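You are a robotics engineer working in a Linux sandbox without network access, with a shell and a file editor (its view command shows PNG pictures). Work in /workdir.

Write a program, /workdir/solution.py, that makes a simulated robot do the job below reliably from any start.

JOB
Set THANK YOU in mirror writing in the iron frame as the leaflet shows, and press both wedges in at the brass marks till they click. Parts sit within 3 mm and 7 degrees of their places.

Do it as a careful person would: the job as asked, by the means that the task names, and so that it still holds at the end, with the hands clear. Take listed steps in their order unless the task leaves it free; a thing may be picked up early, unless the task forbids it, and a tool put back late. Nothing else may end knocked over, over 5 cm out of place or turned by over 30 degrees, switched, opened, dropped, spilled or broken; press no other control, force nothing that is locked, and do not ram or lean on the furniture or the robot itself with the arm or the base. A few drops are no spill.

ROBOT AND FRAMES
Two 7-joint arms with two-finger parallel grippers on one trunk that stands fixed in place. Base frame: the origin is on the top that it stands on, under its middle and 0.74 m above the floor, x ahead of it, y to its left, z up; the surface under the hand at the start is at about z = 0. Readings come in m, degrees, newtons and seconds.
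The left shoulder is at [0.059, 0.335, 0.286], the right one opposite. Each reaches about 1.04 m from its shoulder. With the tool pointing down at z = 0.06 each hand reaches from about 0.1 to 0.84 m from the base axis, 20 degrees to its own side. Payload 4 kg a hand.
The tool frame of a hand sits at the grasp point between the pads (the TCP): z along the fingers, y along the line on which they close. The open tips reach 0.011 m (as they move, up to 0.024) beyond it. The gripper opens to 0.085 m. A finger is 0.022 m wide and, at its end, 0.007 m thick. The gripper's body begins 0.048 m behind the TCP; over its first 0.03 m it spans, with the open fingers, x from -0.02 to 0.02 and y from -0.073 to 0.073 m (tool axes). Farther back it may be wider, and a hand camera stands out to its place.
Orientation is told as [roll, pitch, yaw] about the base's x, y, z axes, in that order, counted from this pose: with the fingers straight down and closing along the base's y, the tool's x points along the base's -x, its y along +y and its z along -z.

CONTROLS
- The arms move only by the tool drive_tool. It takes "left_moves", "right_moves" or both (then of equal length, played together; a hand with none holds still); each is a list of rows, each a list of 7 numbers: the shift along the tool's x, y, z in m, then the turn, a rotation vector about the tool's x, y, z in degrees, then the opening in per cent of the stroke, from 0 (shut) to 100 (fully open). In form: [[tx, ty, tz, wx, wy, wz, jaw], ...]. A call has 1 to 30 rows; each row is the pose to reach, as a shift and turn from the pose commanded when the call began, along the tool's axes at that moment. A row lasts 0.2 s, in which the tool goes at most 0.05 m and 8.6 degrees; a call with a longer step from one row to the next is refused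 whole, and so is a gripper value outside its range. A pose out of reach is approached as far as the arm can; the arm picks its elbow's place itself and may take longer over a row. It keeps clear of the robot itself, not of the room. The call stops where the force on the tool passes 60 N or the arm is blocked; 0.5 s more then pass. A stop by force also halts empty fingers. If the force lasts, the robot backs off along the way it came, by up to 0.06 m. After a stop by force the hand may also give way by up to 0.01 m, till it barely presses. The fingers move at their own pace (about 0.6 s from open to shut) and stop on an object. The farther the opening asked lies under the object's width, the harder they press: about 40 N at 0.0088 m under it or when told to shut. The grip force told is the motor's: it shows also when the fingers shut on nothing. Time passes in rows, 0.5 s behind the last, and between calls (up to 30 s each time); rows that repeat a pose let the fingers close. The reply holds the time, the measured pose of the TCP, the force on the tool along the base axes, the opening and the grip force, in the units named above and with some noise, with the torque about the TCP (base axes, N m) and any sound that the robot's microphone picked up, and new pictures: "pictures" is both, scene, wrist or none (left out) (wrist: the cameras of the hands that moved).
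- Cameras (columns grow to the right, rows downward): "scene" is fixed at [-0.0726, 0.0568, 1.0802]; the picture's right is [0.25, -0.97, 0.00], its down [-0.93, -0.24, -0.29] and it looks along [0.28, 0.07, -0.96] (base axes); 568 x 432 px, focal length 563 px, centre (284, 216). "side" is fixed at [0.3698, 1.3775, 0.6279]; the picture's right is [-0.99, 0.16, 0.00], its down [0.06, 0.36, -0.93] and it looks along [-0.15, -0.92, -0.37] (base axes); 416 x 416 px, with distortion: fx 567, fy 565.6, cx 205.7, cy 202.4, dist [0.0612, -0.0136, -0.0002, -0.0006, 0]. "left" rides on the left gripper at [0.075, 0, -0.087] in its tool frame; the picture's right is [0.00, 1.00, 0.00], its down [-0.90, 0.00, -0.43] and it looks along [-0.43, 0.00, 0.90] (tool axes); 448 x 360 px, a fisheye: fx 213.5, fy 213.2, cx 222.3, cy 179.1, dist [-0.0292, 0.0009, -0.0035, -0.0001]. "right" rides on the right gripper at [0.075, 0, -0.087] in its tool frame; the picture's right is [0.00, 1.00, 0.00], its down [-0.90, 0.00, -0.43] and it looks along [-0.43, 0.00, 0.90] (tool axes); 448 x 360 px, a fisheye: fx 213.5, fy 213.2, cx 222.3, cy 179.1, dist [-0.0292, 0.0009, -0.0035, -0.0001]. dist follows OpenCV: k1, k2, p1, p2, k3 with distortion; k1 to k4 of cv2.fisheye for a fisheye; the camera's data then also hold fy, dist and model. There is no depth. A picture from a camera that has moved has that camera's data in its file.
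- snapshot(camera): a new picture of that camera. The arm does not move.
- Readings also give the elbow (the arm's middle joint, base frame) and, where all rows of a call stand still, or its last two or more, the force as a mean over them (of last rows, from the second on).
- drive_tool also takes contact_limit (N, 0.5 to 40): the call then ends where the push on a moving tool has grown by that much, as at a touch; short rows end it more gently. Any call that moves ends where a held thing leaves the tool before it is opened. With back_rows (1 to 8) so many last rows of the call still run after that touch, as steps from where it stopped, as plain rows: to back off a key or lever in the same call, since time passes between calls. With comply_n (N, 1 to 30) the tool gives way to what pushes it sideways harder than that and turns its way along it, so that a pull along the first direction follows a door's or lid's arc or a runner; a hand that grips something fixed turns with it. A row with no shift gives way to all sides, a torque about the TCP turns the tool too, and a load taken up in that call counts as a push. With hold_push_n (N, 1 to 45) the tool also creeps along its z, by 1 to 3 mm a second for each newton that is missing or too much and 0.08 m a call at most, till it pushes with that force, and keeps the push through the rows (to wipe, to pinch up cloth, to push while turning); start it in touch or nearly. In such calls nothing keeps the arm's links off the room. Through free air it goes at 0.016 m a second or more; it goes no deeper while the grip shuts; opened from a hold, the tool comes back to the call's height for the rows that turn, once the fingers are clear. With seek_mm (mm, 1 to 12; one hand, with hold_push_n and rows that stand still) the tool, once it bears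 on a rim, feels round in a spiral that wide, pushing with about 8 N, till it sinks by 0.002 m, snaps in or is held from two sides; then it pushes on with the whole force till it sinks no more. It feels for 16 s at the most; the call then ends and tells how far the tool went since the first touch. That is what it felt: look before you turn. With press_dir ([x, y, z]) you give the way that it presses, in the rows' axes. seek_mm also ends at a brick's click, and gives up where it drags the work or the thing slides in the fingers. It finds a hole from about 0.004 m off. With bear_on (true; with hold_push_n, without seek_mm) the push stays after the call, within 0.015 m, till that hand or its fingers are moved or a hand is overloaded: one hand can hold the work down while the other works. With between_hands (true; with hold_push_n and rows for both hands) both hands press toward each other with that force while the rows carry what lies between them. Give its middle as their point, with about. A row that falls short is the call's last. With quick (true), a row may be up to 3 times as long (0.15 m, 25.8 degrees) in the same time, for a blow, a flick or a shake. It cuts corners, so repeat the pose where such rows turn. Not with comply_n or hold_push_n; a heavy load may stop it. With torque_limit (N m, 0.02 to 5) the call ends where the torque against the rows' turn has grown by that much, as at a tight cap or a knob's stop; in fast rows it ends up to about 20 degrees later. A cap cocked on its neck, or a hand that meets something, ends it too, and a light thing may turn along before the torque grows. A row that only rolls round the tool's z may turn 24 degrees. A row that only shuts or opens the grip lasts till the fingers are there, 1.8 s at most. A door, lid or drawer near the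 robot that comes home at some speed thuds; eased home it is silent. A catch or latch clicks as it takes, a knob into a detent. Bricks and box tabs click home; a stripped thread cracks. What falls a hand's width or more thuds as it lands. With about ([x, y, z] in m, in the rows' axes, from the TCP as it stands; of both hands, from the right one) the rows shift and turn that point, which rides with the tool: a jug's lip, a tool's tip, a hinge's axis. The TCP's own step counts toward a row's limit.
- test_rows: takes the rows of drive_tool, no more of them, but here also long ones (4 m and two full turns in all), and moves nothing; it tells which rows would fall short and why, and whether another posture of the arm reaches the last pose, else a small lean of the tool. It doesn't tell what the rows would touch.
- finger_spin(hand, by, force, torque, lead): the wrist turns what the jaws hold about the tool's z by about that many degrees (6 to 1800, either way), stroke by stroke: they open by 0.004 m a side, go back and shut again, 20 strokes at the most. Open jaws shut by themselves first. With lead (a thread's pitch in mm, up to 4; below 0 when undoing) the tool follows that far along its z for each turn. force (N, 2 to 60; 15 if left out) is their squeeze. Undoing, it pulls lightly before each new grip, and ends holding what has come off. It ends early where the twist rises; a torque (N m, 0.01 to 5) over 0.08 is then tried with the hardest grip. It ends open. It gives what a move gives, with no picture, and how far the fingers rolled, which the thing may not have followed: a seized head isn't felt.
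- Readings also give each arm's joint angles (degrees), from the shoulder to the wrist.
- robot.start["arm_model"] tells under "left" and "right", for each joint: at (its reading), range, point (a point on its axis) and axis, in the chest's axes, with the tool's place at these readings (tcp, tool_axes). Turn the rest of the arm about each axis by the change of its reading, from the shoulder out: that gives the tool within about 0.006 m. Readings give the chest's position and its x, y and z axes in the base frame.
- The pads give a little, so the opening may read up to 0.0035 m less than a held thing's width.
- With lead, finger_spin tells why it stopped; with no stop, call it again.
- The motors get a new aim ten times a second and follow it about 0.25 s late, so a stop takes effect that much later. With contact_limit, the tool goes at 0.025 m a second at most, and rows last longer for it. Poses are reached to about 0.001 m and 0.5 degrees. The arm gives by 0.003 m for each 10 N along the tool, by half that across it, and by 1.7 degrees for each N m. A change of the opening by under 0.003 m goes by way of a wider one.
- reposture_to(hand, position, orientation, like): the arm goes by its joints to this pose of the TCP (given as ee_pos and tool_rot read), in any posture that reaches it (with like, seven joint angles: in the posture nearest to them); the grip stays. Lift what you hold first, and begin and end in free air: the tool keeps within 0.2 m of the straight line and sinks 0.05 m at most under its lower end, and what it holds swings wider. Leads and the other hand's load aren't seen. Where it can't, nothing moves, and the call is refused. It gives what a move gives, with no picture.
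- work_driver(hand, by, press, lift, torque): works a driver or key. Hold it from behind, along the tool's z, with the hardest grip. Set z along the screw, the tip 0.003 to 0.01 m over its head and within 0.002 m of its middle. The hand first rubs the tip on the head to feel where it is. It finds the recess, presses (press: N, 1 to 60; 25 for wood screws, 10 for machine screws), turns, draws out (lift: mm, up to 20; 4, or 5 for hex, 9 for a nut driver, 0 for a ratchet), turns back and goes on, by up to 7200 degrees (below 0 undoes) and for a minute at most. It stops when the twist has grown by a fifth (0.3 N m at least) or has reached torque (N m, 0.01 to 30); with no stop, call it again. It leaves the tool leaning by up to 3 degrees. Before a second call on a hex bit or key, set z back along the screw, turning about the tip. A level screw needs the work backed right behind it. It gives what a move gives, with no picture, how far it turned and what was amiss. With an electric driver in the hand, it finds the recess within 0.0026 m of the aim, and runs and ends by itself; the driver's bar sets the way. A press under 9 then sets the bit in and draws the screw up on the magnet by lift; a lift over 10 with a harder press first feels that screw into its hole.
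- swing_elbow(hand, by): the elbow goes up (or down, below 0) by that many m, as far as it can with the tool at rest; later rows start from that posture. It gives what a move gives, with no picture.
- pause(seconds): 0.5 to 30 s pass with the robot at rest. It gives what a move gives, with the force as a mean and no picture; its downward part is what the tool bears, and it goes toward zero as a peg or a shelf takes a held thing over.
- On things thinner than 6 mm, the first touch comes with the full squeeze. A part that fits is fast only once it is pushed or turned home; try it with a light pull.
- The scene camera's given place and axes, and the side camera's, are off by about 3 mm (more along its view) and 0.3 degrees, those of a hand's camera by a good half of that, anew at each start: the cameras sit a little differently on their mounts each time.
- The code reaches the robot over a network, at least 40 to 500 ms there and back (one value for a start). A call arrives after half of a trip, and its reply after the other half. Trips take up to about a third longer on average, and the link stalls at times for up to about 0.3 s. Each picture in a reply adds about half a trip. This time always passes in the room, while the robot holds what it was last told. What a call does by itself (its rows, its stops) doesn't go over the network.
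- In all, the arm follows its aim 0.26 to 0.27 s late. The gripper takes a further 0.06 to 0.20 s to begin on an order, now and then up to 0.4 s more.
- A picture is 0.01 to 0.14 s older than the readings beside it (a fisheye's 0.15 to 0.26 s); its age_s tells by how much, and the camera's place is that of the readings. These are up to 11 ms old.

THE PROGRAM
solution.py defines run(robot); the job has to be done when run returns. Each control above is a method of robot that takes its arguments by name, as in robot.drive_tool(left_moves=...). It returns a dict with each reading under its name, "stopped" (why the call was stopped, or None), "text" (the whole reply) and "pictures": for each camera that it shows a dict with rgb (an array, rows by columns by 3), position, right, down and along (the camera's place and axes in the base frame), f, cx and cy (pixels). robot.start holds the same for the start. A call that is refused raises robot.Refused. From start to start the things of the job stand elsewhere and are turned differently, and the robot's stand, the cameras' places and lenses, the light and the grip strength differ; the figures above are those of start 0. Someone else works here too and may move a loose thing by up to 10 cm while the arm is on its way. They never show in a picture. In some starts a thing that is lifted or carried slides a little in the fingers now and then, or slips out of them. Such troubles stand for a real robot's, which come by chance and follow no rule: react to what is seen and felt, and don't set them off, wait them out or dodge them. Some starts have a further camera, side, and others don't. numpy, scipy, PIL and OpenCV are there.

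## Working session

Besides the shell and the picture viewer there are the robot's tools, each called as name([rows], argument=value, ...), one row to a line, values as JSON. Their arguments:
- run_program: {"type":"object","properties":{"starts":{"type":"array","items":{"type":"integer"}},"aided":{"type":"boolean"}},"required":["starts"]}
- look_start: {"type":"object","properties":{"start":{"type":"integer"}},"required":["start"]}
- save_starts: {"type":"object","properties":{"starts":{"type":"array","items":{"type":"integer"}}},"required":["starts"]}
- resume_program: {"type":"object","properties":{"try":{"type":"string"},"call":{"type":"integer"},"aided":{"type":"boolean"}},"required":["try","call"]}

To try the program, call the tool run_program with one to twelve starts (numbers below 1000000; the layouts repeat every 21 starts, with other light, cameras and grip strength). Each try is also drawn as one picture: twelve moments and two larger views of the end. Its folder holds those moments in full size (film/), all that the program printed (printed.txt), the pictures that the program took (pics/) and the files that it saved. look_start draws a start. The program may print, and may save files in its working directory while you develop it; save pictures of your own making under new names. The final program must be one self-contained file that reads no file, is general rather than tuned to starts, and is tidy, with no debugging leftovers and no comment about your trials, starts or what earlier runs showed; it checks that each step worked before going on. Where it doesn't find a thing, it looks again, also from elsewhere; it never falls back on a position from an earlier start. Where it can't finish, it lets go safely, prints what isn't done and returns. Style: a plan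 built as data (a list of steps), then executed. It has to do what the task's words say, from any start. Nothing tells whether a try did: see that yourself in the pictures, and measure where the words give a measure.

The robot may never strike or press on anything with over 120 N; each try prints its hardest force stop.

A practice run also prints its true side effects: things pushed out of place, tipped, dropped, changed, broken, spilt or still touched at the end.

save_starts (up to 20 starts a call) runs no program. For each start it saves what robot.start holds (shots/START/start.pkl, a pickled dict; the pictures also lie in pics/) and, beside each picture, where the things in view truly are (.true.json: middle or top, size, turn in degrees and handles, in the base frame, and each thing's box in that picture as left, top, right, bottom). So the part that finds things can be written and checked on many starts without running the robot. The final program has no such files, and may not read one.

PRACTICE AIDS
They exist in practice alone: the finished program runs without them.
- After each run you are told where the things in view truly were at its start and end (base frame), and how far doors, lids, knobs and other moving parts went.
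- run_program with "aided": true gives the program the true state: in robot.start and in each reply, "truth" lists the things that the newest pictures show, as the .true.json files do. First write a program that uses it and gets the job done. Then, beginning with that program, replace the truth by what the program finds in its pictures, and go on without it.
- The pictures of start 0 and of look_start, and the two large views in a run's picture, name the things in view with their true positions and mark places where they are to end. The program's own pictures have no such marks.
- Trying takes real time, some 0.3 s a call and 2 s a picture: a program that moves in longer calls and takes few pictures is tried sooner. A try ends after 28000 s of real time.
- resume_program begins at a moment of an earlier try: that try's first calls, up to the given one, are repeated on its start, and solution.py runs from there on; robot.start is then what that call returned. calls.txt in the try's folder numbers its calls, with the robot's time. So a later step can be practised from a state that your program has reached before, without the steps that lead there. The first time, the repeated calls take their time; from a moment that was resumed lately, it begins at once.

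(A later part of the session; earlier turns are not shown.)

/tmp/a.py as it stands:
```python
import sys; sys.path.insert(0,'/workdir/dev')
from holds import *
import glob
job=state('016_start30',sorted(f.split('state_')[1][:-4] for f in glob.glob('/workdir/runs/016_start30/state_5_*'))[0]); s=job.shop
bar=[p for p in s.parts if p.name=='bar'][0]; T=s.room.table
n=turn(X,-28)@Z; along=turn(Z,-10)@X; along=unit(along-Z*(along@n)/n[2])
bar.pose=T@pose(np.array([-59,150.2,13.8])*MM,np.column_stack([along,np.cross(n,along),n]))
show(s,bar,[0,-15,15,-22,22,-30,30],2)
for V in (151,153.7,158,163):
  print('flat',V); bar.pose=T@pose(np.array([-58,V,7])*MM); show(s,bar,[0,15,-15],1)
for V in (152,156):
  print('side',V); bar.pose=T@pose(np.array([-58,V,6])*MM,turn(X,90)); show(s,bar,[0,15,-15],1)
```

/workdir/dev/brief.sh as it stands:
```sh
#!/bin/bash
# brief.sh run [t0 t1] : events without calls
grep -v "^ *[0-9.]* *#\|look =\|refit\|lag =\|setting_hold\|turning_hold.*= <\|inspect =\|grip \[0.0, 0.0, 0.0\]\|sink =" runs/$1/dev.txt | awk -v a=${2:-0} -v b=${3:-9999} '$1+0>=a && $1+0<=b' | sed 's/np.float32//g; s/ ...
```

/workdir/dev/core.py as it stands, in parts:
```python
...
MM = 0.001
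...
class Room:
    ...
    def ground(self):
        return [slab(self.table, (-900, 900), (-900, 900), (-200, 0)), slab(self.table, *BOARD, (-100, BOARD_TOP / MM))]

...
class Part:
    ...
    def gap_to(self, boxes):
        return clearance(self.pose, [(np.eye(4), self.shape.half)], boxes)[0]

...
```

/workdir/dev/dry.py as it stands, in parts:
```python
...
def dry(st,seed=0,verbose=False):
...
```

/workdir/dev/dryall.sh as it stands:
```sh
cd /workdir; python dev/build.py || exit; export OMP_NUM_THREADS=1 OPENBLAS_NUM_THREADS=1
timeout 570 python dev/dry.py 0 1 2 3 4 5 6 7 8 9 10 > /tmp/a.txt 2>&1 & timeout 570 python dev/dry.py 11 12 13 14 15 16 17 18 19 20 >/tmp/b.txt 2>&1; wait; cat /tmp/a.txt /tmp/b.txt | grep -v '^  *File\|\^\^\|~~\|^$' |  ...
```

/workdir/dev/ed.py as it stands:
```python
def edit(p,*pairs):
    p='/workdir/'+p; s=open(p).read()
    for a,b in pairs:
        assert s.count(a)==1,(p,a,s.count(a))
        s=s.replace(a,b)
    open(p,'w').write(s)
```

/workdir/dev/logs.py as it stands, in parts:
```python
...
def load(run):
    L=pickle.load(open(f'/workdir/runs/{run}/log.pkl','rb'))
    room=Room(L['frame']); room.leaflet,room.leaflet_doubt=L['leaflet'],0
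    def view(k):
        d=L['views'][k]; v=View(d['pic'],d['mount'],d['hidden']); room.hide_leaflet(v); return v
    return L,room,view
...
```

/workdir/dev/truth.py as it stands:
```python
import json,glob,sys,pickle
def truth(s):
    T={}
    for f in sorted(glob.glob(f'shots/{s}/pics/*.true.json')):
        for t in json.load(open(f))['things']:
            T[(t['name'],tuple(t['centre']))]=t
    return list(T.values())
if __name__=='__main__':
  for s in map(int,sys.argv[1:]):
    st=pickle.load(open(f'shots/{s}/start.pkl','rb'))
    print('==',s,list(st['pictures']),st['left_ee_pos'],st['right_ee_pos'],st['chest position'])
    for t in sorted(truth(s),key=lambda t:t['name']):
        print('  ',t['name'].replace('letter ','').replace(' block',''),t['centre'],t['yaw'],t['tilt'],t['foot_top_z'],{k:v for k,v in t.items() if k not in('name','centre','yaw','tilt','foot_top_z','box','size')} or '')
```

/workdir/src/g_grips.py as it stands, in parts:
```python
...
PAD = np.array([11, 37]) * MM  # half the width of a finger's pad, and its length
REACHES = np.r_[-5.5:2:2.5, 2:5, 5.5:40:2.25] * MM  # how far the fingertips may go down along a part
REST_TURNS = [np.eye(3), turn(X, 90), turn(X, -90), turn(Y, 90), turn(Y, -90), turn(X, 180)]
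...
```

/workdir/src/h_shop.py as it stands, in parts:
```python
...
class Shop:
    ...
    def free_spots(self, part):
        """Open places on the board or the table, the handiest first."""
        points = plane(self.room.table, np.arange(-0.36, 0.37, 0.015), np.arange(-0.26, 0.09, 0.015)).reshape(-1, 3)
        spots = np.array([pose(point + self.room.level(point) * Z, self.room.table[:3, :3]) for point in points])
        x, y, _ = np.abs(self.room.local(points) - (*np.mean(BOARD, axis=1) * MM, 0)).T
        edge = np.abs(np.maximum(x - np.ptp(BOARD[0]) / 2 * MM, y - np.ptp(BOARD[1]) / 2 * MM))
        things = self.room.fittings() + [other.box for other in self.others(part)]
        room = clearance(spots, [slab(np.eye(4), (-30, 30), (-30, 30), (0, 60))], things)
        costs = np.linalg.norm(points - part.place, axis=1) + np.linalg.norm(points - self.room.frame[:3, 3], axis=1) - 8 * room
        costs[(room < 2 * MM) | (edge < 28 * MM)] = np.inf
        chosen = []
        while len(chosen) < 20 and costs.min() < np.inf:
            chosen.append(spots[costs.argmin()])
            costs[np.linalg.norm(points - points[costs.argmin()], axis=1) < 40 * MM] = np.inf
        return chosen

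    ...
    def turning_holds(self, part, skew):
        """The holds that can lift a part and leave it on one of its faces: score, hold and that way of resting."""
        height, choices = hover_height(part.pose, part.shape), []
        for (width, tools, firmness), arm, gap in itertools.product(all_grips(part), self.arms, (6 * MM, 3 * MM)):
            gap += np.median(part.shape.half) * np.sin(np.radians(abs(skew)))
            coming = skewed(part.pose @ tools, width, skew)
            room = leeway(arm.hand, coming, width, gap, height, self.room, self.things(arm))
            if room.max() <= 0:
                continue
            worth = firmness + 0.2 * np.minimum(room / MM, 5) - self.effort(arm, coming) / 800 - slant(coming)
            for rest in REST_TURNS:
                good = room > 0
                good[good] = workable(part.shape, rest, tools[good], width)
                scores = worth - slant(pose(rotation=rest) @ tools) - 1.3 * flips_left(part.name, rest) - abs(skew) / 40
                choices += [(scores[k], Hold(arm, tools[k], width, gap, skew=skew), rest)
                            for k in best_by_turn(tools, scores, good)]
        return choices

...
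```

```bash
cd /workdir && sed -i 's/REACHES = np.r_\[-5.5:2:2.5, 2:5, 5.5:40:2.25\]/REACHES = np.r_[-5:1:2, 1:13, 14:40:2]/' src/g_grips.py && python dev/build.py && python /tmp/a.py | cut -c1-140 | sed -n 2,13p; cat dev/dry.py; python dev/dry.py 19 v 2>&1 | cut -c1-200 | tail -22; dev/brief.sh 016_start40 0 1100 190 | grep "take <bar\|!!\|locate bar"
```

```text
2093 lines
skew -15 s0.44 r w12 g7.8 appr[-0.71  0.   -0.71] tip_in_part[2.1 0.  2.1] tip[-57.  150.8  15.8] dir[-0.62  0.02 -0.79] flips0
skew -15 s0.36 l w12 g7.8 appr[-0.71  0.   -0.71] tip_in_part[2.1 0.  2.1] tip[-57.  150.8  15.8] dir[-0.62  0.02 -0.79] flips0
skew  15 s0.29 l w12 g7.8 appr[-0.5   0.   -0.87] tip_in_part[44.   0.   3.5] tip[-15.8 144.2  21. ] dir[-0.42 -0.09 -0.9 ] flips0
skew  15 s0.25 l w12 g4.8 appr[-0.5   0.   -0.87] tip_in_part[21.   0.   0.1] tip[-38.4 146.6  15.8] dir[-0.42 -0.09 -0.9 ] flips0
skew -22 s0.80 l w12 g8.6 appr[-0.26  0.   -0.97] tip_in_part[-0.6  0.  -2.2] tip[-59.6 149.3  11.8] dir[-0.16 -0.05 -0.99] flips0
skew -22 s0.79 r w12 g8.6 appr[-0.26  0.   -0.97] tip_in_part[-0.6  0.  -2.2] tip[-59.6 149.3  11.8] dir[-0.16 -0.05 -0.99] flips0
skew  22 s1.05 l w12 g8.6 appr[-0.26  0.   -0.97] tip_in_part[-0.6  0.  -2.2] tip[-59.6 149.3  11.8] dir[-0.16 -0.05 -0.99] flips0
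skew  22 s0.92 l w12 g8.6 appr[-0.5   0.   -0.87] tip_in_part[0.5 0.  0.9] tip[-58.5 150.5  14.7] dir[-0.38  0.03 -0.92] flips0
skew -30 s0.85 r w12 g9.5 appr[ 0.  0. -1.] tip_in_part[ 0.  0. -1.] tip[-59.  149.7  12.9] dir[ 0.1   0.03 -0.99] flips0
skew -30 s0.74 r w12 g9.5 appr[-0.26  0.   -0.97] tip_in_part[-0.1  0.  -0.2] tip[-59.1 150.1  13.6] dir[-0.12  0.08 -0.99] flips0
skew  30 s1.11 l w12 g9.5 appr[ 0.  0. -1.] tip_in_part[ 0.  0. -1.] tip[-59.  149.7  12.9] dir[ 0.1   0.03 -0.99] flips0
skew  30 s1.01 l w12 g9.5 appr[-0.26  0.   -0.97] tip_in_part[-0.1  0.  -0.2] tip[-59.1 150.1  13.6] dir[-0.12  0.08 -0.99] flips0
"""kinematic dry run: true places stand in for the pictures; tests the planning only"""
import sys,time,pickle,traceback,os; sys.path.insert(0,'/workdir/dev'); os.chdir('/workdir')
import core as C
from core import *
from truth import truth
from geo import work
def nm(t):
    n=t['name']; return n[7].upper() if n.startswith('letter') else 'heart' if 'heart' in n else 'bar' if 'bar' in n else 'wedge' if 'wedge' in n else None
def true_parts(s,room,rng):
    out=[]; T={}
    for q in (s,s+21,s-21):
        if 0<=q<=25 and q==s:
            for t in truth(q):
                if nm(t): T[nm(t),round(t['centre'][0],2),round(t['centre'][1],2)]=t
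    for t in T.values():
        n=nm(t); S=SHAPES[n]; c=np.array(t['centre'],float); h=t['foot_top_z'][1]-t['foot_top_z'][0]; R=turn(Z,t['yaw'])
        if t['tilt']>=87:
            ax=np.argmin(np.abs(2*S.half[:2]-h)); R=R@turn(Y if ax==0 else X,rng.choice([-90,90]))
            out.append(Part(n,resting(S,pose(c,R),room.level(c)),.1,True,1))
        elif t['tilt']>2:
            best=None
            for a in range(0,360,5):
              for yaw in (range(0,360,5) if t['tilt']>45 else [t['yaw']]):
                Q=turn(turn(Z,a)@X,t['tilt'])@turn(Z,yaw); F=pose(c,Q)
                gaps=np.sort([clearance(F,[(np.eye(4),S.half)],[o])[0] for o in room.ground()])
                e=abs(2*np.abs(Q[2])@S.half-h)+np.abs(gaps).sum()+1e-4*abs(wrap(heading(Q[:,0])-t['yaw']))
                if best is None or e<best[0]: best=e,F
            out.append(Part(n,best[1],.1,False,1))
        else: out.append(Part(n,resting(S,pose(c,R),room.level(c)),.1,True,1))
    return out
class Fake:
    class Refused(Exception): pass
    def __init__(s,start):
        s.start=start; s.R={k:v for k,v in start.items()}; s.t=0; s.job=None; s.bumps=[]
    def joints(s,h,T):
        j=joints_for(h,T)[0]; sg=1 if h=='left' else -1
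        s.R[h+'_joint angles']=[0,j[1],0,j[2],0,j[4],sg*j[5]]
        s.R[h+'_elbow']=SHOULDERS[h]+UPPER_ARM*Rotation.from_euler('ZY',j[:2],degrees=True).apply(Z)
    def drive_tool(s,contact_limit=None,**k):
        h='left' if 'left_moves' in k else 'right'; rows=k[h+'_moves']; shop=s.job.shop; arm=shop.arms[h=='right']; T0=arm.pose; prev=T0; stop=None
        assert 1<=len(rows)<=30
        for r in rows:
            T=T0@pose(r[:3],Rotation.from_rotvec(r[3:6],degrees=True).as_matrix()); d,a=apart(prev,T)
            assert d<=.05 and a<=8.6,(d,a)
            if contact_limit and arm.load and clearance(T,[(arm.grip,arm.load.shape.half)],shop.room.ground())[0]<0: stop='touch'; break
            if not contact_limit and not s.setting:
                world=(shop.room.ground()+shop.room.fittings())+[p.box for p in s.parts if p is not s.held]
                g=clearance(T,arm.boxes(),world)[0]
                if g<-1.5*MM and arm.width>4*MM and len(rows)>1: 
                    k=np.argmin([clearance(T,arm.boxes(),[w])[0] for w in world]); b=np.argmin([clearance(T,[x],[world[k]])[0] for x in arm.boxes()])
                    s.bumps.append(f"{g*1e3:.0f}:box{b}:obs{k-len((shop.room.ground()+shop.room.fittings()))}:"+'/'.join(f.name for f in traceback.extract_stack()[-7:-3]))
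            prev=T; s.t+=.2
        s.t+=.8
        s.R[h+'_ee_pos']=prev[:3,3]; s.R[h+'_tool_rot']=Rotation.from_matrix(prev[:3,:3]@FINGERS_DOWN).as_euler('xyz',degrees=True); s.joints(h,prev)
        w=rows[-1][6]/100*STROKE
        if w<1e-3 and s.held is None and not s.setting:
            dist=lambda p:np.linalg.norm(np.maximum(np.abs(carry(inverse(p.pose)@prev,(0,0,.024)))-p.shape.half,0)); near=min(s.parts,key=dist)
            if dist(near)<.01: s.held=near; s.rel=inverse(prev)@near.pose; s.fresh=True
        if s.held is not None:
            if arm.load and s.fresh: s.rel=arm.grip.copy(); s.fresh=False
            s.held.pose=prev@s.rel
            if w<1e-3: w=2*s.held.shape.half[np.abs(s.rel[1,:3]).argmax()]
            else:
                p=s.held; p.pose=resting(p.shape,p.pose,shop.room.level(p.place)); p.flat=True; s.held=None
        s.R[h+'_width']=w; s.R['stopped']=stop
        return dict(s.R)
    def swing_elbow(s,hand,by): s.joints(hand,s.job.shop.arms[hand=='right'].pose); return dict(s.R)
def dry(st,seed=0,verbose=False):
    start=pickle.load(open(f'shots/{st}/start.pkl','rb')); F=Fake(start); F.held=None; F.setting=False
    job=F.job=Job(F,build_plan()); shop=job.shop; o,U,V=work(st); shop.room=room=Room(pose(o,np.column_stack([U,V,Z])))
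    L=[t for t in truth(st) if 'leaflet' in t['name']]
    room.leaflet=pose(np.array([*L[0]['centre'][:2],0]),turn(Z,L[0]['yaw']))@pose((0,-.098,0)) if L else room.frame@pose((0,.177,0)); room.leaflet_doubt=0
    F.parts=true_parts(st,room,np.random.default_rng(seed)); log=[]; flips=[]
    def say(*a):
        log.append(' '.join(map(str,a)))
        if verbose: print(*a)
    C.print=say
    class Fi:
        def read(s,kind,place,yaw,views,known,thorough=False):
            p=min(F.parts,key=lambda p:np.linalg.norm(p.place-place)); return replace(p,pose=p.pose.copy())
        def refit(s,part,view,known): return replace(part,misfit=.1)
        def discover(s,colours,views,known): return [replace(p,pose=p.pose.copy()) for p in F.parts if all(np.linalg.norm(p.place-k.place)>.008 for k in known)]
    shop.finder=Fi()
    class Vw:
        def __init__(s,arm): s.eye=carry(arm.pose,arm.lens)
    def look(self): F.t+=1; return Vw(self)
    Arm.look=look; room.hide_leaflet=lambda v:None; room.locate_leaflet=lambda v:True; shop.check_grip=lambda *a:None
    shop.calibrate=lambda arm:(room.frame,[]); shop.follow_frame=lambda v:None; C.ColourMap=lambda *a:None; job.press_bar=job.press_wedge=lambda s:None; Arm.rest=lambda s:None
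    pd=shop.put_down; th=shop.turning_hold
    def thold(part):
        h=th(part)
        if verbose: print('  hold',part.name,np.round(room.local(part.place),3),'up',np.round(part.pose[2,:3],1),'signdir',np.round(part.pose[:3,2]@room.frame[:3,:3],1),h and (h.arm.hand,round(h.width*1e3),round(h.gap*1e3),h.skew,np.round(h.tool[:3,2],2),np.round(h.tool[:3,3]*1e3),'rest',np.round(h.goal[2,:3])))
        return h
    shop.turning_hold=thold
    def put(goal,*a):
        r=pd(goal,*a); flips.append(shop.parts[-1].name); 
        if verbose: print('  put',shop.parts[-1].name,np.round(room.local(goal[:3,3]),3),'tilt',round(shop.parts[-1].tilt))
        if len(flips)>14 or flips[-5:]==flips[-1:]*5: raise RuntimeError('loop '+' '.join(flips))
        return r
    shop.put_down=put
    def setter(step,goal):
        shop.bring(goal,40*MM); arm=shop.arm; F.setting=True
        arm.move(goal@inverse(arm.grip)); g=clearance(arm.pose,hand_boxes(arm.width+4*MM),room.fittings())[0]
        if g<0: say('tight',step,round(g*1e3,1))
        part=shop.let_go(2*MM); F.setting=False; return part
    for a in ('set_block','close_row','set_bar','set_wedge'): setattr(job,a,setter)
    t=time.time(); ok=True
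    try:
        shop.park(min(shop.arms,key=lambda arm:np.linalg.norm(arm.pose[:3,3]-SHOULDERS[arm.hand]))); shop.survey()
        job.work(); ok=len(job.done)==14; job.end()
    except Exception as e: ok=False; log.append(traceback.format_exc()[-(900 if verbose else 200):])
    print(st,'OK ' if ok else 'BAD',len(F.parts),f'sim {F.t:.0f} cpu {time.time()-t:.0f}','flips',' '.join(flips),'bumps',F.bumps[-2:],*['\n     '+l for l in dict.fromkeys(log)][:5],flush=True)
    return job,F
if __name__=='__main__':
    a=[x for x in sys.argv[1:] if x.isdigit()]
    for st in (map(int,a) if a else range(21)): dry(st,int(os.environ.get('SEED',0)),'v' in sys.argv)
  put bar [ 0.135 -0.005  0.016] tilt 0
19 BAD 14 sim 569 cpu 25 flips N A U heart bar bar bar bar bar bumps [] 
     10, in dry
    job.work(); ok=len(job.done)==14; job.end()
    ~~~~~~~~^^
  File "/workdir/dev/core.py", line 2060, in work
    self.carry_out(self.plan[len(self.done)])
    ~~~~~~~~~~~~~~^^^^^^^^^^^^^^^^^^^^^^^^^^^
  File "/workdir/dev/core.py", line 2030, in carry_out
    part = getattr(self, step.action)(step, self.fetch(step))
                                            ~~~~~~~~~~^^^^^^
  File "/workdir/dev/core.py", line 1839, in fetch
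    self.move_out(part)
    ~~~~~~~~~~~~~^^^^^^
  File "/workdir/dev/core.py", line 1820, in move_out
    self.shop.put_down(hold.goal)
    ~~~~~~~~~~~~~~~~~~^^^^^^^^^^^
  File "/workdir/dev/dry.py", line 98, in put
    if len(flips)>14 or flips[-5:]==flips[-1:]*5: raise RuntimeError('loop '+' '.join(flips))
                                                  ^^^^^^^^^^^^^^^^^^^^^^^^^^^^^^^^^^^^^^^^^^^
RuntimeError: loop N A U heart bar bar bar bar bar

 378.9 > take <bar [113.8, -45.1, 16.0] yaw-80.0 t0 m0.05 l1.16> <left w12 g6 a[-0.1, 0.0, -0.99] p[43.0, 0.0, 25.0] ->[0.1, 11.0, 21.0]>
 425.9   locate bar v39 [-0.3, -0.5, 0.0] 0.1 [(0.09)] True frame [0.4, -0.1]
 739.6 > take <bar [-300.3, 44.2, 6.0] yaw-86.5 t90 m0.07 l0.58> <left w14 g6 a[-0.0, -1.0, 0.0] p[0.0, 28.0, 0.0] ->[-165.0, 25.0, 15.0]>
 782.5 > take <bar [-163.4, 25.3, 15.0] yaw-135.3 t90 m0.06 l0.77> <left w14 g6 a[0.5, -0.87, 0.0] p[-13.0, 22.0, 0.0] ->[135.0, 55.0, 63.5]>
 830.6 > take <bar [135.2, 54.6, 63.5] yaw-131.8 t90 m0.11 l70.89> <left w12 g6 a[0.87, 0.0, 0.5] p[-8.0, 0.0, -17.0] ->[135.0, 85.0, 16.0]>
 869.4 > take <bar [136.5, 83.9, 16.0] yaw150.3 t0 m0.03 l2.45> <left w12 g6 a[-0.1, 0.0, -0.99] p[43.0, 0.0, 25.0] ->[0.9, -25.5, 21.0]>
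 920.9   locate bar v85 [-1.0, -1.4, 0.0] 0.5 [(0.13)] True frame [0.1, 0.7]
1015.1   locate bar v92 [0.2, -0.7, 0.0] 0.5 [(0.11)] True frame [-0.4, 0.1]
1015.1   locate bar v92 [-1.2, 3.0, 0.0] 0.1 [(0.18)] False frame [-0.4, 0.1]
1018.9   locate bar v93 [-0.9, 2.6, 0.0] 1.1 [(0.18)] False frame [-0.3, 0.3]
1018.9 !! not seen in its place: bar at 0, 11 mm
```

```bash
cd /workdir && python dev/dry.py 19 v 2>&1 | grep "bar" | cut -c1-220 | head -14
```

```text
  hold bar [-0.301  0.044  0.006] up [-0.  1. -0.] signdir [-1.  -0.1 -0. ] ('left', 14, 6, 0, array([-0., -1.,  0.]), array([ 0., 28.,  0.]), 'rest', array([0., 1., 0.]))
  put bar [-0.255  0.04   0.015] tilt 90
  hold bar [-0.255  0.04   0.015] up [ 0.  1. -0.] signdir [-1.  0. -0.] ('left', 14, 6, 0, array([-0., -1.,  0.]), array([ 0., 20.,  0.]), 'rest', array([0., 1., 0.]))
  put bar [-0.225  0.04   0.015] tilt 90
  hold bar [-0.225  0.04   0.015] up [ 0.  1. -0.] signdir [-1.  0. -0.] ('left', 14, 6, 0, array([-0., -1.,  0.]), array([ 0., 20.,  0.]), 'rest', array([0., 1., 0.]))
  put bar [-0.135  0.025  0.015] tilt 90
  hold bar [-0.135  0.025  0.015] up [0. 1. 0.] signdir [-0.9  0.5  0. ] ('right', 14, 6, 0, array([ 0.5 , -0.87,  0.  ]), array([-13.,  23.,   0.]), 'rest', array([-1.,  0.,  0.]))
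  put bar [-0.135 -0.02   0.064] tilt 90
  hold bar [-0.135 -0.02   0.064] up [-1.  0. -0.] signdir [ 0.7 -0.7 -0. ] ('right', 12, 6, 0, array([ 0.87,  0.  , -0.5 ]), array([-8.,  0., 16.]), 'rest', array([0., 0., 1.]))
  put bar [ 0.135 -0.005  0.016] tilt 0
19 BAD 14 sim 569 cpu 21 flips N A U heart bar bar bar bar bar bumps [] 
RuntimeError: loop N A U heart bar bar bar bar bar
```

```bash
cd /workdir && python - <<'E'
import sys; sys.path.insert(0,'dev')
from ed import edit
edit('src/h_shop.py',('- abs(skew) / 40','- abs(skew) / 20'),
('''        costs = np.linalg.norm(points - part.place, axis=1) + np.linalg.norm(points - self.room.frame[:3, 3], axis=1) - 8 * room
''','''        from_part, from_frame = (np.linalg.norm(points - place, axis=1) for place in (part.place, self.room.frame[:3, 3]))
        costs = from_part / 2 + from_frame - 8 * room
'''))
edit('dev/dry.py',('flips[-5:]==flips[-1:]*5','flips[-7:]==flips[-1:]*7'))
E
bash dev/dryall.sh 2>&1 | cut -c1-170 | tail -30; echo '{"troubles":5,"cap":900,"until":6,"state":"/workdir/runs/016_start30/state_5_164.pkl"}' > dev/cfg.json
```

```text
2094 lines
0 OK  14 sim 504 cpu 16 flips N H H T U bumps []
1 OK  15 sim 525 cpu 22 flips T U U heart heart bumps []
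2 OK  15 sim 525 cpu 12 flips T T heart Y bar bumps []
3 OK  15 sim 532 cpu 13 flips A A O wedge wedge bumps []
4 OK  15 sim 524 cpu 16 flips H T U Y bar bumps []
5 OK  14 sim 586 cpu 21 flips K N A U O wedge wedge bumps []
6 OK  16 sim 604 cpu 24 flips K A T U bar wedge wedge wedge bumps []
7 OK  14 sim 530 cpu 19 flips N N T O heart bumps []
8 OK  15 sim 604 cpu 19 flips K N U bar bar wedge wedge bumps []
9 OK  15 sim 448 cpu 10 flips bar heart bar bumps []
10 OK  14 sim 566 cpu 17 flips K K N U wedge bumps []
11 OK  14 sim 566 cpu 18 flips K N N Y heart bar bumps []
12 OK  15 sim 560 cpu 21 flips K O O heart heart bar bumps []
13 OK  14 sim 538 cpu 17 flips T U O Y bar wedge bumps []
14 OK  15 sim 397 cpu 6 flips Y bumps []
15 OK  15 sim 525 cpu 18 flips K N heart U Y bumps []
16 OK  15 sim 451 cpu 7 flips N heart bar bumps []
17 OK  14 sim 469 cpu 10 flips U O wedge bumps []
18 OK  15 sim 482 cpu 16 flips K H H bar bumps []
19 OK  14 sim 586 cpu 24 flips N A U heart bar bar bar bumps []
20 OK  15 sim 514 cpu 13 flips T heart Y heart bar bumps []
```

```bash
cd /workdir && export OMP_NUM_THREADS=1; (python dev/dry.py 0 v | grep -A1 "hold H" ; python dev/dry.py 12 v | grep -A1 "hold O") > /tmp/1.txt & python dev/dry.py 6 v | grep -A1 "hold wedge" > /tmp/2.txt; wait; cat /tmp/1.txt /tmp/2.txt | sed 's/array//g' | cut -c1-200
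```

```text
  hold H [-0.175  0.16   0.011] up [-1. -0. -0.] signdir [ 0.5 -0.9 -0. ] ('right', 25, 6, 0, ([ 0.97,  0.  , -0.26]), ([-26.,   0.,   7.]), 'rest', ([-1.,  0.,  0.]))
  put H [-0.165 -0.005  0.02 ] tilt 90
  hold H [-0.165 -0.005  0.02 ] up [-1.  0.  0.] signdir [1.  0.3 0. ] ('right', 25, 6, 0, ([ 0.71,  0.  , -0.71]), ([-17.,   0.,  17.]), 'rest', ([0., 0., 1.]))
  put H [-0.135 -0.035  0.02 ] tilt 0
  hold O [-0.171 -0.127  0.011] up [-1.  0. -0.] signdir [ 1.  -0.2 -0. ] ('left', 25, 6, 0, ([1., 0., 0.]), ([-23.,   0.,   4.]), 'rest', ([-1.,  0.,  0.]))
  put O [-0.135 -0.02   0.02 ] tilt 90
  hold O [-0.135 -0.02   0.02 ] up [-1.  0. -0.] signdir [ 1.   0.3 -0. ] ('right', 25, 6, 0, ([ 0.87,  0.  , -0.5 ]), ([-20.,   0.,  12.]), 'rest', ([0., 0., 1.]))
  put O [0.135 0.04  0.02 ] tilt 0
  hold wedge [-0.067  0.16   0.005] up [ 0.  1. -0.] signdir [ 0. -1. -0.] ('right', 24, 6, 0, ([ 0., -1.,  0.]), ([ 0., 22., -0.]), 'rest', ([0., 1., 0.]))
  put wedge [-0.135  0.055  0.014] tilt 90
  hold wedge [-0.135  0.055  0.014] up [ 0.  1. -0.] signdir [ 0.3 -1.  -0. ] ('left', 24, 6, 0, ([ 0., -1.,  0.]), ([ 0., 22., -0.]), 'rest', ([0., 1., 0.]))
  put wedge [-0.135  0.085  0.014] tilt 90
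  hold wedge [-0.135  0.085  0.014] up [-0.  1. -0.] signdir [ 0.9 -0.5 -0. ] ('left', 24, 6, 0, ([ 0.  , -0.87, -0.5 ]), ([ 0., 24.,  9.]), 'rest', ([0., 0., 1.]))
  put wedge [0.135 0.055 0.023] tilt 0
```

```bash
cd /workdir && sed -i 's/while len(chosen) < 20 and/while len(chosen) < 45 and/' src/h_shop.py && bash dev/dryall.sh 2>&1 | cut -c1-170 | tail -30
```

```text
2094 lines
0 OK  14 sim 506 cpu 19 flips N H H T U bumps []
1 OK  15 sim 525 cpu 25 flips T U U heart heart bumps []
2 OK  15 sim 525 cpu 17 flips T T heart Y bar bumps []
3 OK  15 sim 532 cpu 18 flips A A O wedge wedge bumps []
4 OK  15 sim 524 cpu 17 flips H T U Y bar bumps []
5 OK  14 sim 586 cpu 21 flips K N A U O wedge wedge bumps []
6 OK  16 sim 539 cpu 17 flips K A T U bar wedge bumps []
7 OK  14 sim 530 cpu 16 flips N N T O heart bumps []
8 OK  15 sim 599 cpu 20 flips K N U bar bar wedge wedge bumps []
9 OK  15 sim 448 cpu 10 flips bar heart bar bumps []
10 OK  14 sim 566 cpu 12 flips K K N U wedge bumps []
11 OK  14 sim 566 cpu 20 flips K N N Y heart bar bumps []
12 OK  15 sim 527 cpu 16 flips K O heart heart bar bumps []
13 OK  14 sim 538 cpu 18 flips T U O Y bar wedge bumps []
14 OK  15 sim 397 cpu 5 flips Y bumps []
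15 OK  15 sim 525 cpu 19 flips K N heart U Y bumps []
16 OK  15 sim 451 cpu 8 flips N heart bar bumps []
17 OK  14 sim 469 cpu 10 flips U O wedge bumps []
18 OK  15 sim 482 cpu 14 flips K H H bar bumps []
19 OK  14 sim 586 cpu 15 flips N A U heart bar bar bar bumps []
20 OK  15 sim 514 cpu 13 flips T heart Y heart bar bumps []
```

```bash
cd /workdir && echo '{"troubles":6,"cap":1300,"state":"/workdir/runs/016_start30/state_5_164.pkl"}' > dev/cfg.json; python - <<'E'
import sys,pickle; sys.path.insert(0,'dev')
from core import *
j=pickle.load(open('runs/016_start30/state_5_164.pkl','rb'))
for p in j.shop.parts:
    if p.name=='bar': print(p.gap_to(j.shop.room.ground())); p.flat=p.gap_to(j.shop.room.ground())>-1.5*MM
pickle.dump(j,open('runs/016_start30/state_5_164.pkl','wb'))
E
```

```text
-0.003030853547535883
-0.008999999999984989
```

resume_program(try="016_start30", call=164, aided=true)

```text
start 30: the program ran to its end; ended at 1172 s after 440 calls; force stops 0; side effects: none; picture: runs/017_start30/film.png
truly, at the start (base frame, m): letter t block middle [0.21, -0.138, 0.021], turned 23.0 degrees; letter h block middle [0.283, -0.242, 0.012], turned 52.0 degrees; letter a block middle [0.525, -0.139, 0.021], turned 162.0 degrees; letter n block middle [0.417, -0.276, 0.021], turned -24.0 degrees; letter k block middle [0.457, -0.235, 0.021], turned 45.0 degrees; spacing bar middle [0.41, 0.012, 0.014], turned -55.0 degrees; heart block middle [0.482, -0.117, 0.021], turned 164.0 degrees; letter y block middle [0.583, -0.17, 0.021], turned 163.0 degrees; letter o block middle [0.276, -0.066, 0.021], turned 102.0 degrees; letter u block middle [0.168, -0.235, 0.012], turned -36.0 degrees; heart block middle [0.279, -0.383, 0.012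], turned -8.0 degrees; spacing bar middle [0.605, -0.308, 0.014], turned -98.0 degrees; brass wedge middle [0.311, -0.017, 0.023], turned 16.0 degrees; brass wedge middle [0.409, -0.081, 0.023], turned 146.0 degrees; type setting leaflet middle [0.54, 0.058, 0.133], turned -45.0 degrees; iron type frame middle [0.346, -0.136, 0.017], turned -45.0 degrees
truly, at the end (base frame, m): letter t block middle [0.398, -0.146, 0.026], turned -45.0 degrees; letter h block middle [0.383, -0.131, 0.026], turned -45.0 degrees; letter a block middle [0.367, -0.115, 0.026], turned -45.0 degrees; letter n block middle [0.351, -0.099, 0.026], turned -45.0 degrees; letter k block middle [0.336, -0.084, 0.026], turned -45.0 degrees; spacing bar middle [0.353, -0.128, 0.021], turned 135.0 degrees; heart block middle [0.309, -0.11, 0.026], turned -45.0 degrees; letter y block middle [0.355, -0.156, 0.026], turned -45.0 degrees; letter o block middle [0.34, -0.14, 0.026], turned -45.0 degrees; letter u block middle [0.324, -0.125, 0.026], turned -45.0 degrees; heart block middle [0.371, -0.172, 0.026], turned -45.0 degrees; spacing bar middle [0.328, -0.154, 0.021], turned -45.0 degrees; brass wedge middle [0.339, -0.182, 0.028], turned -45.0 degrees; brass wedge middle [0.3, -0.142, 0.028], turned -45.0 degrees
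507 U at -23, -7 mm: the block has slipped out of the fingers
1007 wedge at 28, -37 mm: the wedge has slipped out of the fingers
real 1111 views 71
```

```bash
cd /workdir && cat dev/cfg.json && ls runs | tail -8 && dev/brief.sh 017_start30 | head -120
```

```text
{"troubles":6,"cap":1300,"state":"/workdir/runs/016_start30/state_5_164.pkl"}
011_start14
012_start35
013_start35
014_start29
015_start42
016_start30
016_start40
017_start30
   0.0 > carry_out bar at 0, 11 mm
   0.0 > inspect <bar [-60.1, 154.3, 7.0] yaw173.2 t0 lean m0.13 l0.18>
 355.7   read bar thorough [0, 1] <bar [-59.2, 150.3, 14.2] yaw170.3 t26 lean m0.09 l0.78>
 355.7 > take <bar [-59.2, 150.3, 14.2] yaw170.3 t26 lean m0.09 l0.78> <left w12 g9 a[0.26, 0.0, -0.97] p[-6.0, 0.0, 22.0] ->[-180.0, 70.0, 16.0]>
 379.6 > put_down [-180.0, 70.0, 16.0]
 393.2   let_go = <bar [-180.1, 69.6, 19.0] yaw90.3 t0 m0.00 l0.00>
 396.3   read bar  [4] <bar [-180.1, 70.0, 16.0] yaw90.1 t0 m0.07 l1.56>
 396.3 > take <bar [-180.1, 70.0, 16.0] yaw90.1 t0 m0.07 l1.56> <left w12 g6 a[-0.1, 0.0, -0.99] p[43.0, 0.0, 25.0] ->[-0.2, 11.2, 21.0]>
 404.7   read bar  [4, 5] <bar [-180.2, 70.4, 16.0] yaw90.2 t0 m0.06 l1.55>
 432.5   let_go = <bar [0.3, 10.8, 32.4] yaw0.0 t6 m0.00 l0.00>
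 441.7   touch 0.04 0.0037 0.028 6 = 0.02738
 446.5   locate bar v7 [-0.5, -0.7, 0.0] 0.5 [(0.11)] True frame [0.4, 0.3]
 446.5 > carry_out heart at -44, -7 mm
 446.5 > take <heart [83.1, 110.1, 20.5] yaw-150.8 t0 m0.13 l0.86> <left w25 g6 a[0.0, 0.0, -1.0] p[4.0, 0.0, 29.0] ->[-44.0, -7.0, 25.5]>
 454.2   read block  [8] <heart [83.6, 110.1, 20.5] yaw-150.8 t0 m0.06 l2.72>
 488.1   let_go = <heart [-44.7, -7.1, 25.5] yaw0.3 t0 m0.00 l0.00>
 491.3   locate heart v10 [-0.6, -0.2, 0.0] 0.2 [(0.06), (0.07), (0.08)] True frame [0.1, 0.3]
 491.3 > carry_out U at -23, -7 mm
 491.3 > take <U [-56.1, -196.2, 11.5] yaw9.4 t0 m0.14 l1.41> <left w25 g6 a[0.0, 0.0, -1.0] p[4.0, 0.0, 29.0] ->[-22.8, -7.0, 25.5]>
 497.3   read block  [11] <U [-56.8, -195.7, 11.5] yaw9.6 t0 m0.10 l2.35>
 506.9 !! U at -23, -7 mm: the block has slipped out of the fingers
 506.9 > recover
 508.2 > search [-53.6, -194.9, 95.3]
 512.2   discover = [<O [-34.6, -142.0, 11.5] yaw49.7 t180 m0.12 l3.81>]
 512.2 > carry_out U at -23, -7 mm
 512.2 > inspect <O [-34.6, -142.0, 11.5] yaw49.7 t180 m0.12 l3.81>
 521.7   read block thorough [13, 14] <E [-35.6, -143.8, 10.0] yaw0.0 t90 m0.02 l1.82>
 521.7 > take <E [-35.6, -143.8, 10.0] yaw0.0 t90 m0.02 l1.82> <left w25 g6 a[-0.97, 0.0, 0.26] p[18.0, 0.0, -5.0] ->[15.0, -140.0, 10.0]>
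 538.0 > put_down [15.0, -140.0, 10.0]
 551.5   let_go = <E [15.8, -139.8, 10.0] yaw150.7 t90 m0.00 l0.00>
 554.4   read block  [17] <O [18.2, -139.3, 11.5] yaw-164.3 t180 m0.06 l5.55>
 554.4 > inspect <E [15.8, -139.8, 10.0] yaw150.7 t90 m0.00 l0.00>
 565.0   read block thorough [18, 19] <N [15.4, -139.9, 10.5] yaw0.0 t90 m0.04 l1.95>
 565.0 > take <N [15.4, -139.9, 10.5] yaw0.0 t90 m0.04 l1.95> <left w25 g6 a[-1.0, 0.0, -0.0] p[17.0, 0.0, 0.0] ->[60.0, -140.0, 10.5]>
 587.6 > put_down [60.0, -140.0, 10.5]
 601.6   let_go = <N [60.1, -140.1, 10.4] yaw-149.2 t90 m0.00 l0.00>
 604.7   read block  [22] <O [61.9, -141.9, 11.5] yaw-43.8 t180 m0.06 l6.45>
 604.7 > inspect <N [60.1, -140.1, 10.4] yaw-149.2 t90 m0.00 l0.00>
 612.4   read block thorough [23, 24] <U [59.9, -140.0, 10.5] yaw0.0 t90 m0.02 l0.95>
 612.4 > take <U [59.9, -140.0, 10.5] yaw0.0 t90 m0.02 l0.95> <left w25 g6 a[0.87, 0.0, -0.5] p[-20.0, 0.0, 11.0] ->[180.0, 55.0, 20.5]>
 633.5 > put_down [180.0, 55.0, 20.5]
 649.0   let_go = <U [179.7, 53.4, 20.9] yaw60.0 t0 m0.00 l0.00>
 652.1   read block  [27] <U [178.9, 53.7, 20.5] yaw60.1 t0 m0.10 l2.48>
 652.1 > take <U [178.9, 53.7, 20.5] yaw60.1 t0 m0.10 l2.48> <right w25 g6 a[0.0, 0.0, -1.0] p[4.0, 0.0, 29.0] ->[-22.8, -7.0, 25.5]>
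 652.1 > park left
 666.9   read block  [27, 28] <U [178.8, 53.6, 20.5] yaw59.8 t0 m0.11 l2.18>
 694.7   let_go = <U [-20.6, -7.2, 25.2] yaw0.0 t0 m0.00 l0.00>
 697.8   locate U v30 [2.3, -0.6, 0.0] 0.3 [(0.14), (0.07), (0.99)] True frame [-0.0, 0.3]
 697.8 > carry_out O at -1, -7 mm
 697.8 > take <O [-99.4, 0.1, 20.5] yaw146.3 t0 m0.15 l1.25> <right w25 g6 a[0.0, 0.0, -1.0] p[4.0, 0.0, 29.0] ->[-1.4, -7.0, 25.5]>
 705.3   read block  [31] <O [-98.5, -0.0, 20.5] yaw147.1 t0 m0.11 l1.31>
 737.7   let_go = <O [-1.8, -7.7, 25.6] yaw-0.1 t0 m0.00 l0.00>
 740.8   locate O v33 [-0.5, -0.1, 0.0] 0.5 [(0.13), (0.11), (0.82)] True frame [0.1, 0.2]
 740.8 > carry_out Y at 21, -7 mm
 740.8 > take <Y [192.3, 143.9, 20.5] yaw-151.6 t0 m0.18 l0.63> <right w25 g6 a[0.0, 0.0, -1.0] p[4.0, 0.0, 29.0] ->[21.2, -7.1, 25.5]>
 745.6   read block  [34] <Y [191.7, 143.7, 20.5] yaw-152.4 t0 m0.09 l2.18>
 776.8   let_go = <Y [23.7, -7.2, 25.2] yaw-0.1 t0 m0.00 l0.00>
 779.8   locate Y v36 [2.5, -0.1, 0.0] 0.3 [(0.05), (0.06), (0.62)] True frame [-0.5, 0.2]
 779.8 > carry_out heart at 44, -7 mm
 779.8 > take <heart [127.1, -222.6, 11.5] yaw36.0 t0 m0.06 l2.28> <right w25 g6 a[-0.26, 0.0, -0.97] p[5.0, 0.0, 17.0] ->[135.0, -65.0, 20.5]>
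 791.6   read block  [37] <heart [127.0, -222.3, 11.5] yaw37.0 t0 m0.04 l4.06>
 800.9 > put_down [135.0, -65.0, 20.5]
 813.8   let_go = <heart [135.6, -64.3, 20.5] yaw15.1 t0 m0.00 l0.00>
 816.9   read block  [39] <heart [135.0, -64.6, 20.5] yaw16.0 t0 m0.05 l3.38>
 816.9 > take <heart [135.0, -64.6, 20.5] yaw16.0 t0 m0.05 l3.38> <right w25 g6 a[0.0, 0.0, -1.0] p[4.0, 0.0, 29.0] ->[43.0, -7.1, 25.5]>
 821.0   read block  [39, 40] <heart [135.0, -64.6, 20.5] yaw16.8 t0 m0.05 l3.59>
 853.4   let_go = <heart [42.3, -7.0, 26.3] yaw0.1 t0 m0.00 l0.00>
 856.5   locate heart v42 [-0.9, -0.4, 0.0] 0.2 [(0.05), (0.04), (0.04)] True frame [-0.3, 0.6]
 856.5 > carry_out bar at 0, -26 mm
 856.5 > inspect <bar [305.5, 61.8, 7.0] yaw-53.1 t0 lean m0.29 l0.17>
 866.3   read bar thorough [43, 44] <bar [305.5, 61.6, 13.3] yaw-52.9 t9 lean m0.09 l0.89>
 866.3 > take <bar [305.5, 61.6, 13.3] yaw-52.9 t9 lean m0.09 l0.89> <right w12 g6 a[0.0, 0.0, -1.0] p[-0.0, 0.0, 20.0] ->[135.0, 25.0, 16.0]>
 882.6 > put_down [135.0, 25.0, 16.0]
 896.5   let_go = <bar [135.9, 24.7, 16.0] yaw-60.3 t0 m0.00 l0.00>
 899.6   read bar  [47] <bar [135.8, 24.3, 16.0] yaw-59.9 t0 m0.04 l2.68>
 899.6 > take <bar [135.8, 24.3, 16.0] yaw-59.9 t0 m0.04 l2.68> <right w12 g6 a[-0.1, 0.0, -0.99] p[43.0, 0.0, 25.0] ->[-0.3, -25.2, 21.0]>
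 903.7   read bar  [47, 48] <bar [135.7, 24.3, 16.0] yaw-60.0 t0 m0.03 l3.07>
 930.2   let_go = <bar [-1.4, -25.6, 33.2] yaw0.1 t6 m0.00 l0.00>
 939.0   touch 0.04 -0.0333 0.028 6 = 0.02768
 943.8   locate bar v50 [0.3, -0.6, 0.0] 0.3 [(0.1)] True frame [-0.6, 0.5]
 943.8 > carry_out wedge at -28, -37 mm
 943.8 > take <wedge [5.0, 84.2, 23.0] yaw-168.9 t0 m0.08 l0.88> <right w9 g6 a[0.0, 0.0, -1.0] p[0.0, 0.0, 29.0] ->[-28.4, -36.4, 28.0]>
 948.0   read wedge  [51] <wedge [5.4, 84.2, 23.0] yaw-169.4 t0 m0.04 l0.98>
 975.3   let_go = <wedge [-28.1, -37.1, 29.2] yaw-0.1 t0 m0.00 l0.00>
 982.9   touch -0.0277 -0.037 0.042 8 = 0.04178
 987.8   locate wedge v53 [0.2, -0.4, 0.0] 0.4 [(0.06)] True frame [-0.9, 0.3]
 987.8 > carry_out wedge at 28, -37 mm
 987.8 > take <wedge [-108.8, 60.0, 23.0] yaw60.8 t0 m0.08 l2.44> <right w9 g6 a[0.0, 0.0, -1.0] p[0.0, 0.0, 29.0] ->[26.9, -36.7, 28.0]>
 993.1   read wedge  [54] <wedge [-108.8, 60.1, 23.0] yaw60.4 t0 m0.03 l1.02>
1006.6 !! wedge at 28, -37 mm: the wedge has slipped out of the fingers
1006.6 > recover
1007.9 > search [-67.9, 31.5, 126.7]
1012.8   discover = [<wedge [-96.0, 82.2, 21.0] yaw64.6 t90 m0.05 l0.28>]
1012.8 > carry_out wedge at 28, -37 mm
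1017.0   locate wedge v56 [-0.5, -1.0, 0.0] 0.4 [(0.06)] True frame [-0.1, 0.2]
1017.0   locate heart v56 [-0.4, -0.4, 0.0] 0.4 [(0.04), (0.04), (0.04)] True frame [-0.1, 0.2]
1017.0   locate Y v56 [-0.4, -0.2, 0.0] 0.2 [(0.04), (0.3), (0.69)] True frame [-0.1, 0.2]
1017.0   locate O v56 [-0.4, -0.0, 0.0] 2.0 [(0.14), (0.13), None] True frame [-0.1, 0.2]
1017.0   locate U v56 [-0.5, -0.4, 0.0] 0.5 [(0.1), (0.08), None] True frame [-0.1, 0.2]
1017.0   locate heart v56 [-0.7, -0.3, 0.0] 0.9 [(0.03), (0.04), None] True frame [-0.1, 0.2]
1017.0   locate T v56 [1.0, 0.6, 0.0] 0.0 [(0.04), (0.05), (0.9)] True frame [-0.1, 0.2]
1017.0   locate H v56 [0.6, 0.3, 0.0] 0.5 [(0.1), (0.28), (0.63)] True frame [-0.1, 0.2]
1017.0   locate A v56 [-0.1, 0.3, 0.0] 0.1 [(0.06), (0.04), (0.63)] True frame [-0.1, 0.2]
1017.0   locate N v56 [-0.8, 0.2, 0.0] 0.5 [(0.1), (0.11), None] True frame [-0.1, 0.2]
1017.0   locate K v56 [-0.7, 0.3, 0.0] 0.2 [(0.08), (0.07), None] True frame [-0.1, 0.2]
1017.0   misplaced = []
1017.0 > inspect <wedge [-96.0, 82.2, 21.0] yaw64.7 t90 m0.05 l0.28>
1031.8   read wedge thorough [57, 58] <wedge [-95.6, 82.7, 21.0] yaw63.7 t90 m0.06 l1.87>
1031.8 > take <wedge [-95.6, 82.7, 21.0] yaw63.7 t90 m0.06 l1.87> <right w9 g6 a[0.97, 0.0, -0.26] p[-17.0, 0.0, 5.0] ->[-135.0, 40.0, 21.0]>
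1048.5 > put_down [-135.0, 40.0, 21.0]
1061.1   let_go = <wedge [-135.8, 40.2, 21.1] yaw55.8 t90 m0.00 l0.00>
1064.1   read wedge  [61] <wedge [-136.0, 40.0, 21.0] yaw60.9 t90 m0.03 l1.44>
1064.1 > inspect <wedge [-135.8, 40.2, 21.1] yaw55.8 t90 m0.00 l0.00>
1075.5   read wedge thorough [62, 63] <wedge [-136.0, 40.1, 21.0] yaw59.9 t90 m0.04 l1.85>
1075.5 > take <wedge [-136.0, 40.1, 21.0] yaw59.9 t90 m0.04 l1.85> <right w9 g6 a[0.87, 0.0, -0.5] p[-17.0, 0.0, 10.0] ->[135.0, 55.0, 23.0]>
1095.0 > put_down [135.0, 55.0, 23.0]
1111.1   let_go = <wedge [135.4, 54.8, 23.4] yaw164.9 t0 m0.00 l0.00>
1114.2   read wedge  [66] <wedge [136.3, 54.3, 23.0] yaw165.4 t0 m0.05 l0.56>
1114.2 > take <wedge [136.3, 54.3, 23.0] yaw165.4 t0 m0.05 l0.56> <right w9 g6 a[0.0, 0.0, -1.0] p[0.0, 0.0, 29.0] ->[27.6, -36.8, 28.0]>
1119.4   read wedge  [66, 67] <wedge [136.1, 54.5, 23.0] yaw165.2 t0 m0.05 l0.70>
```

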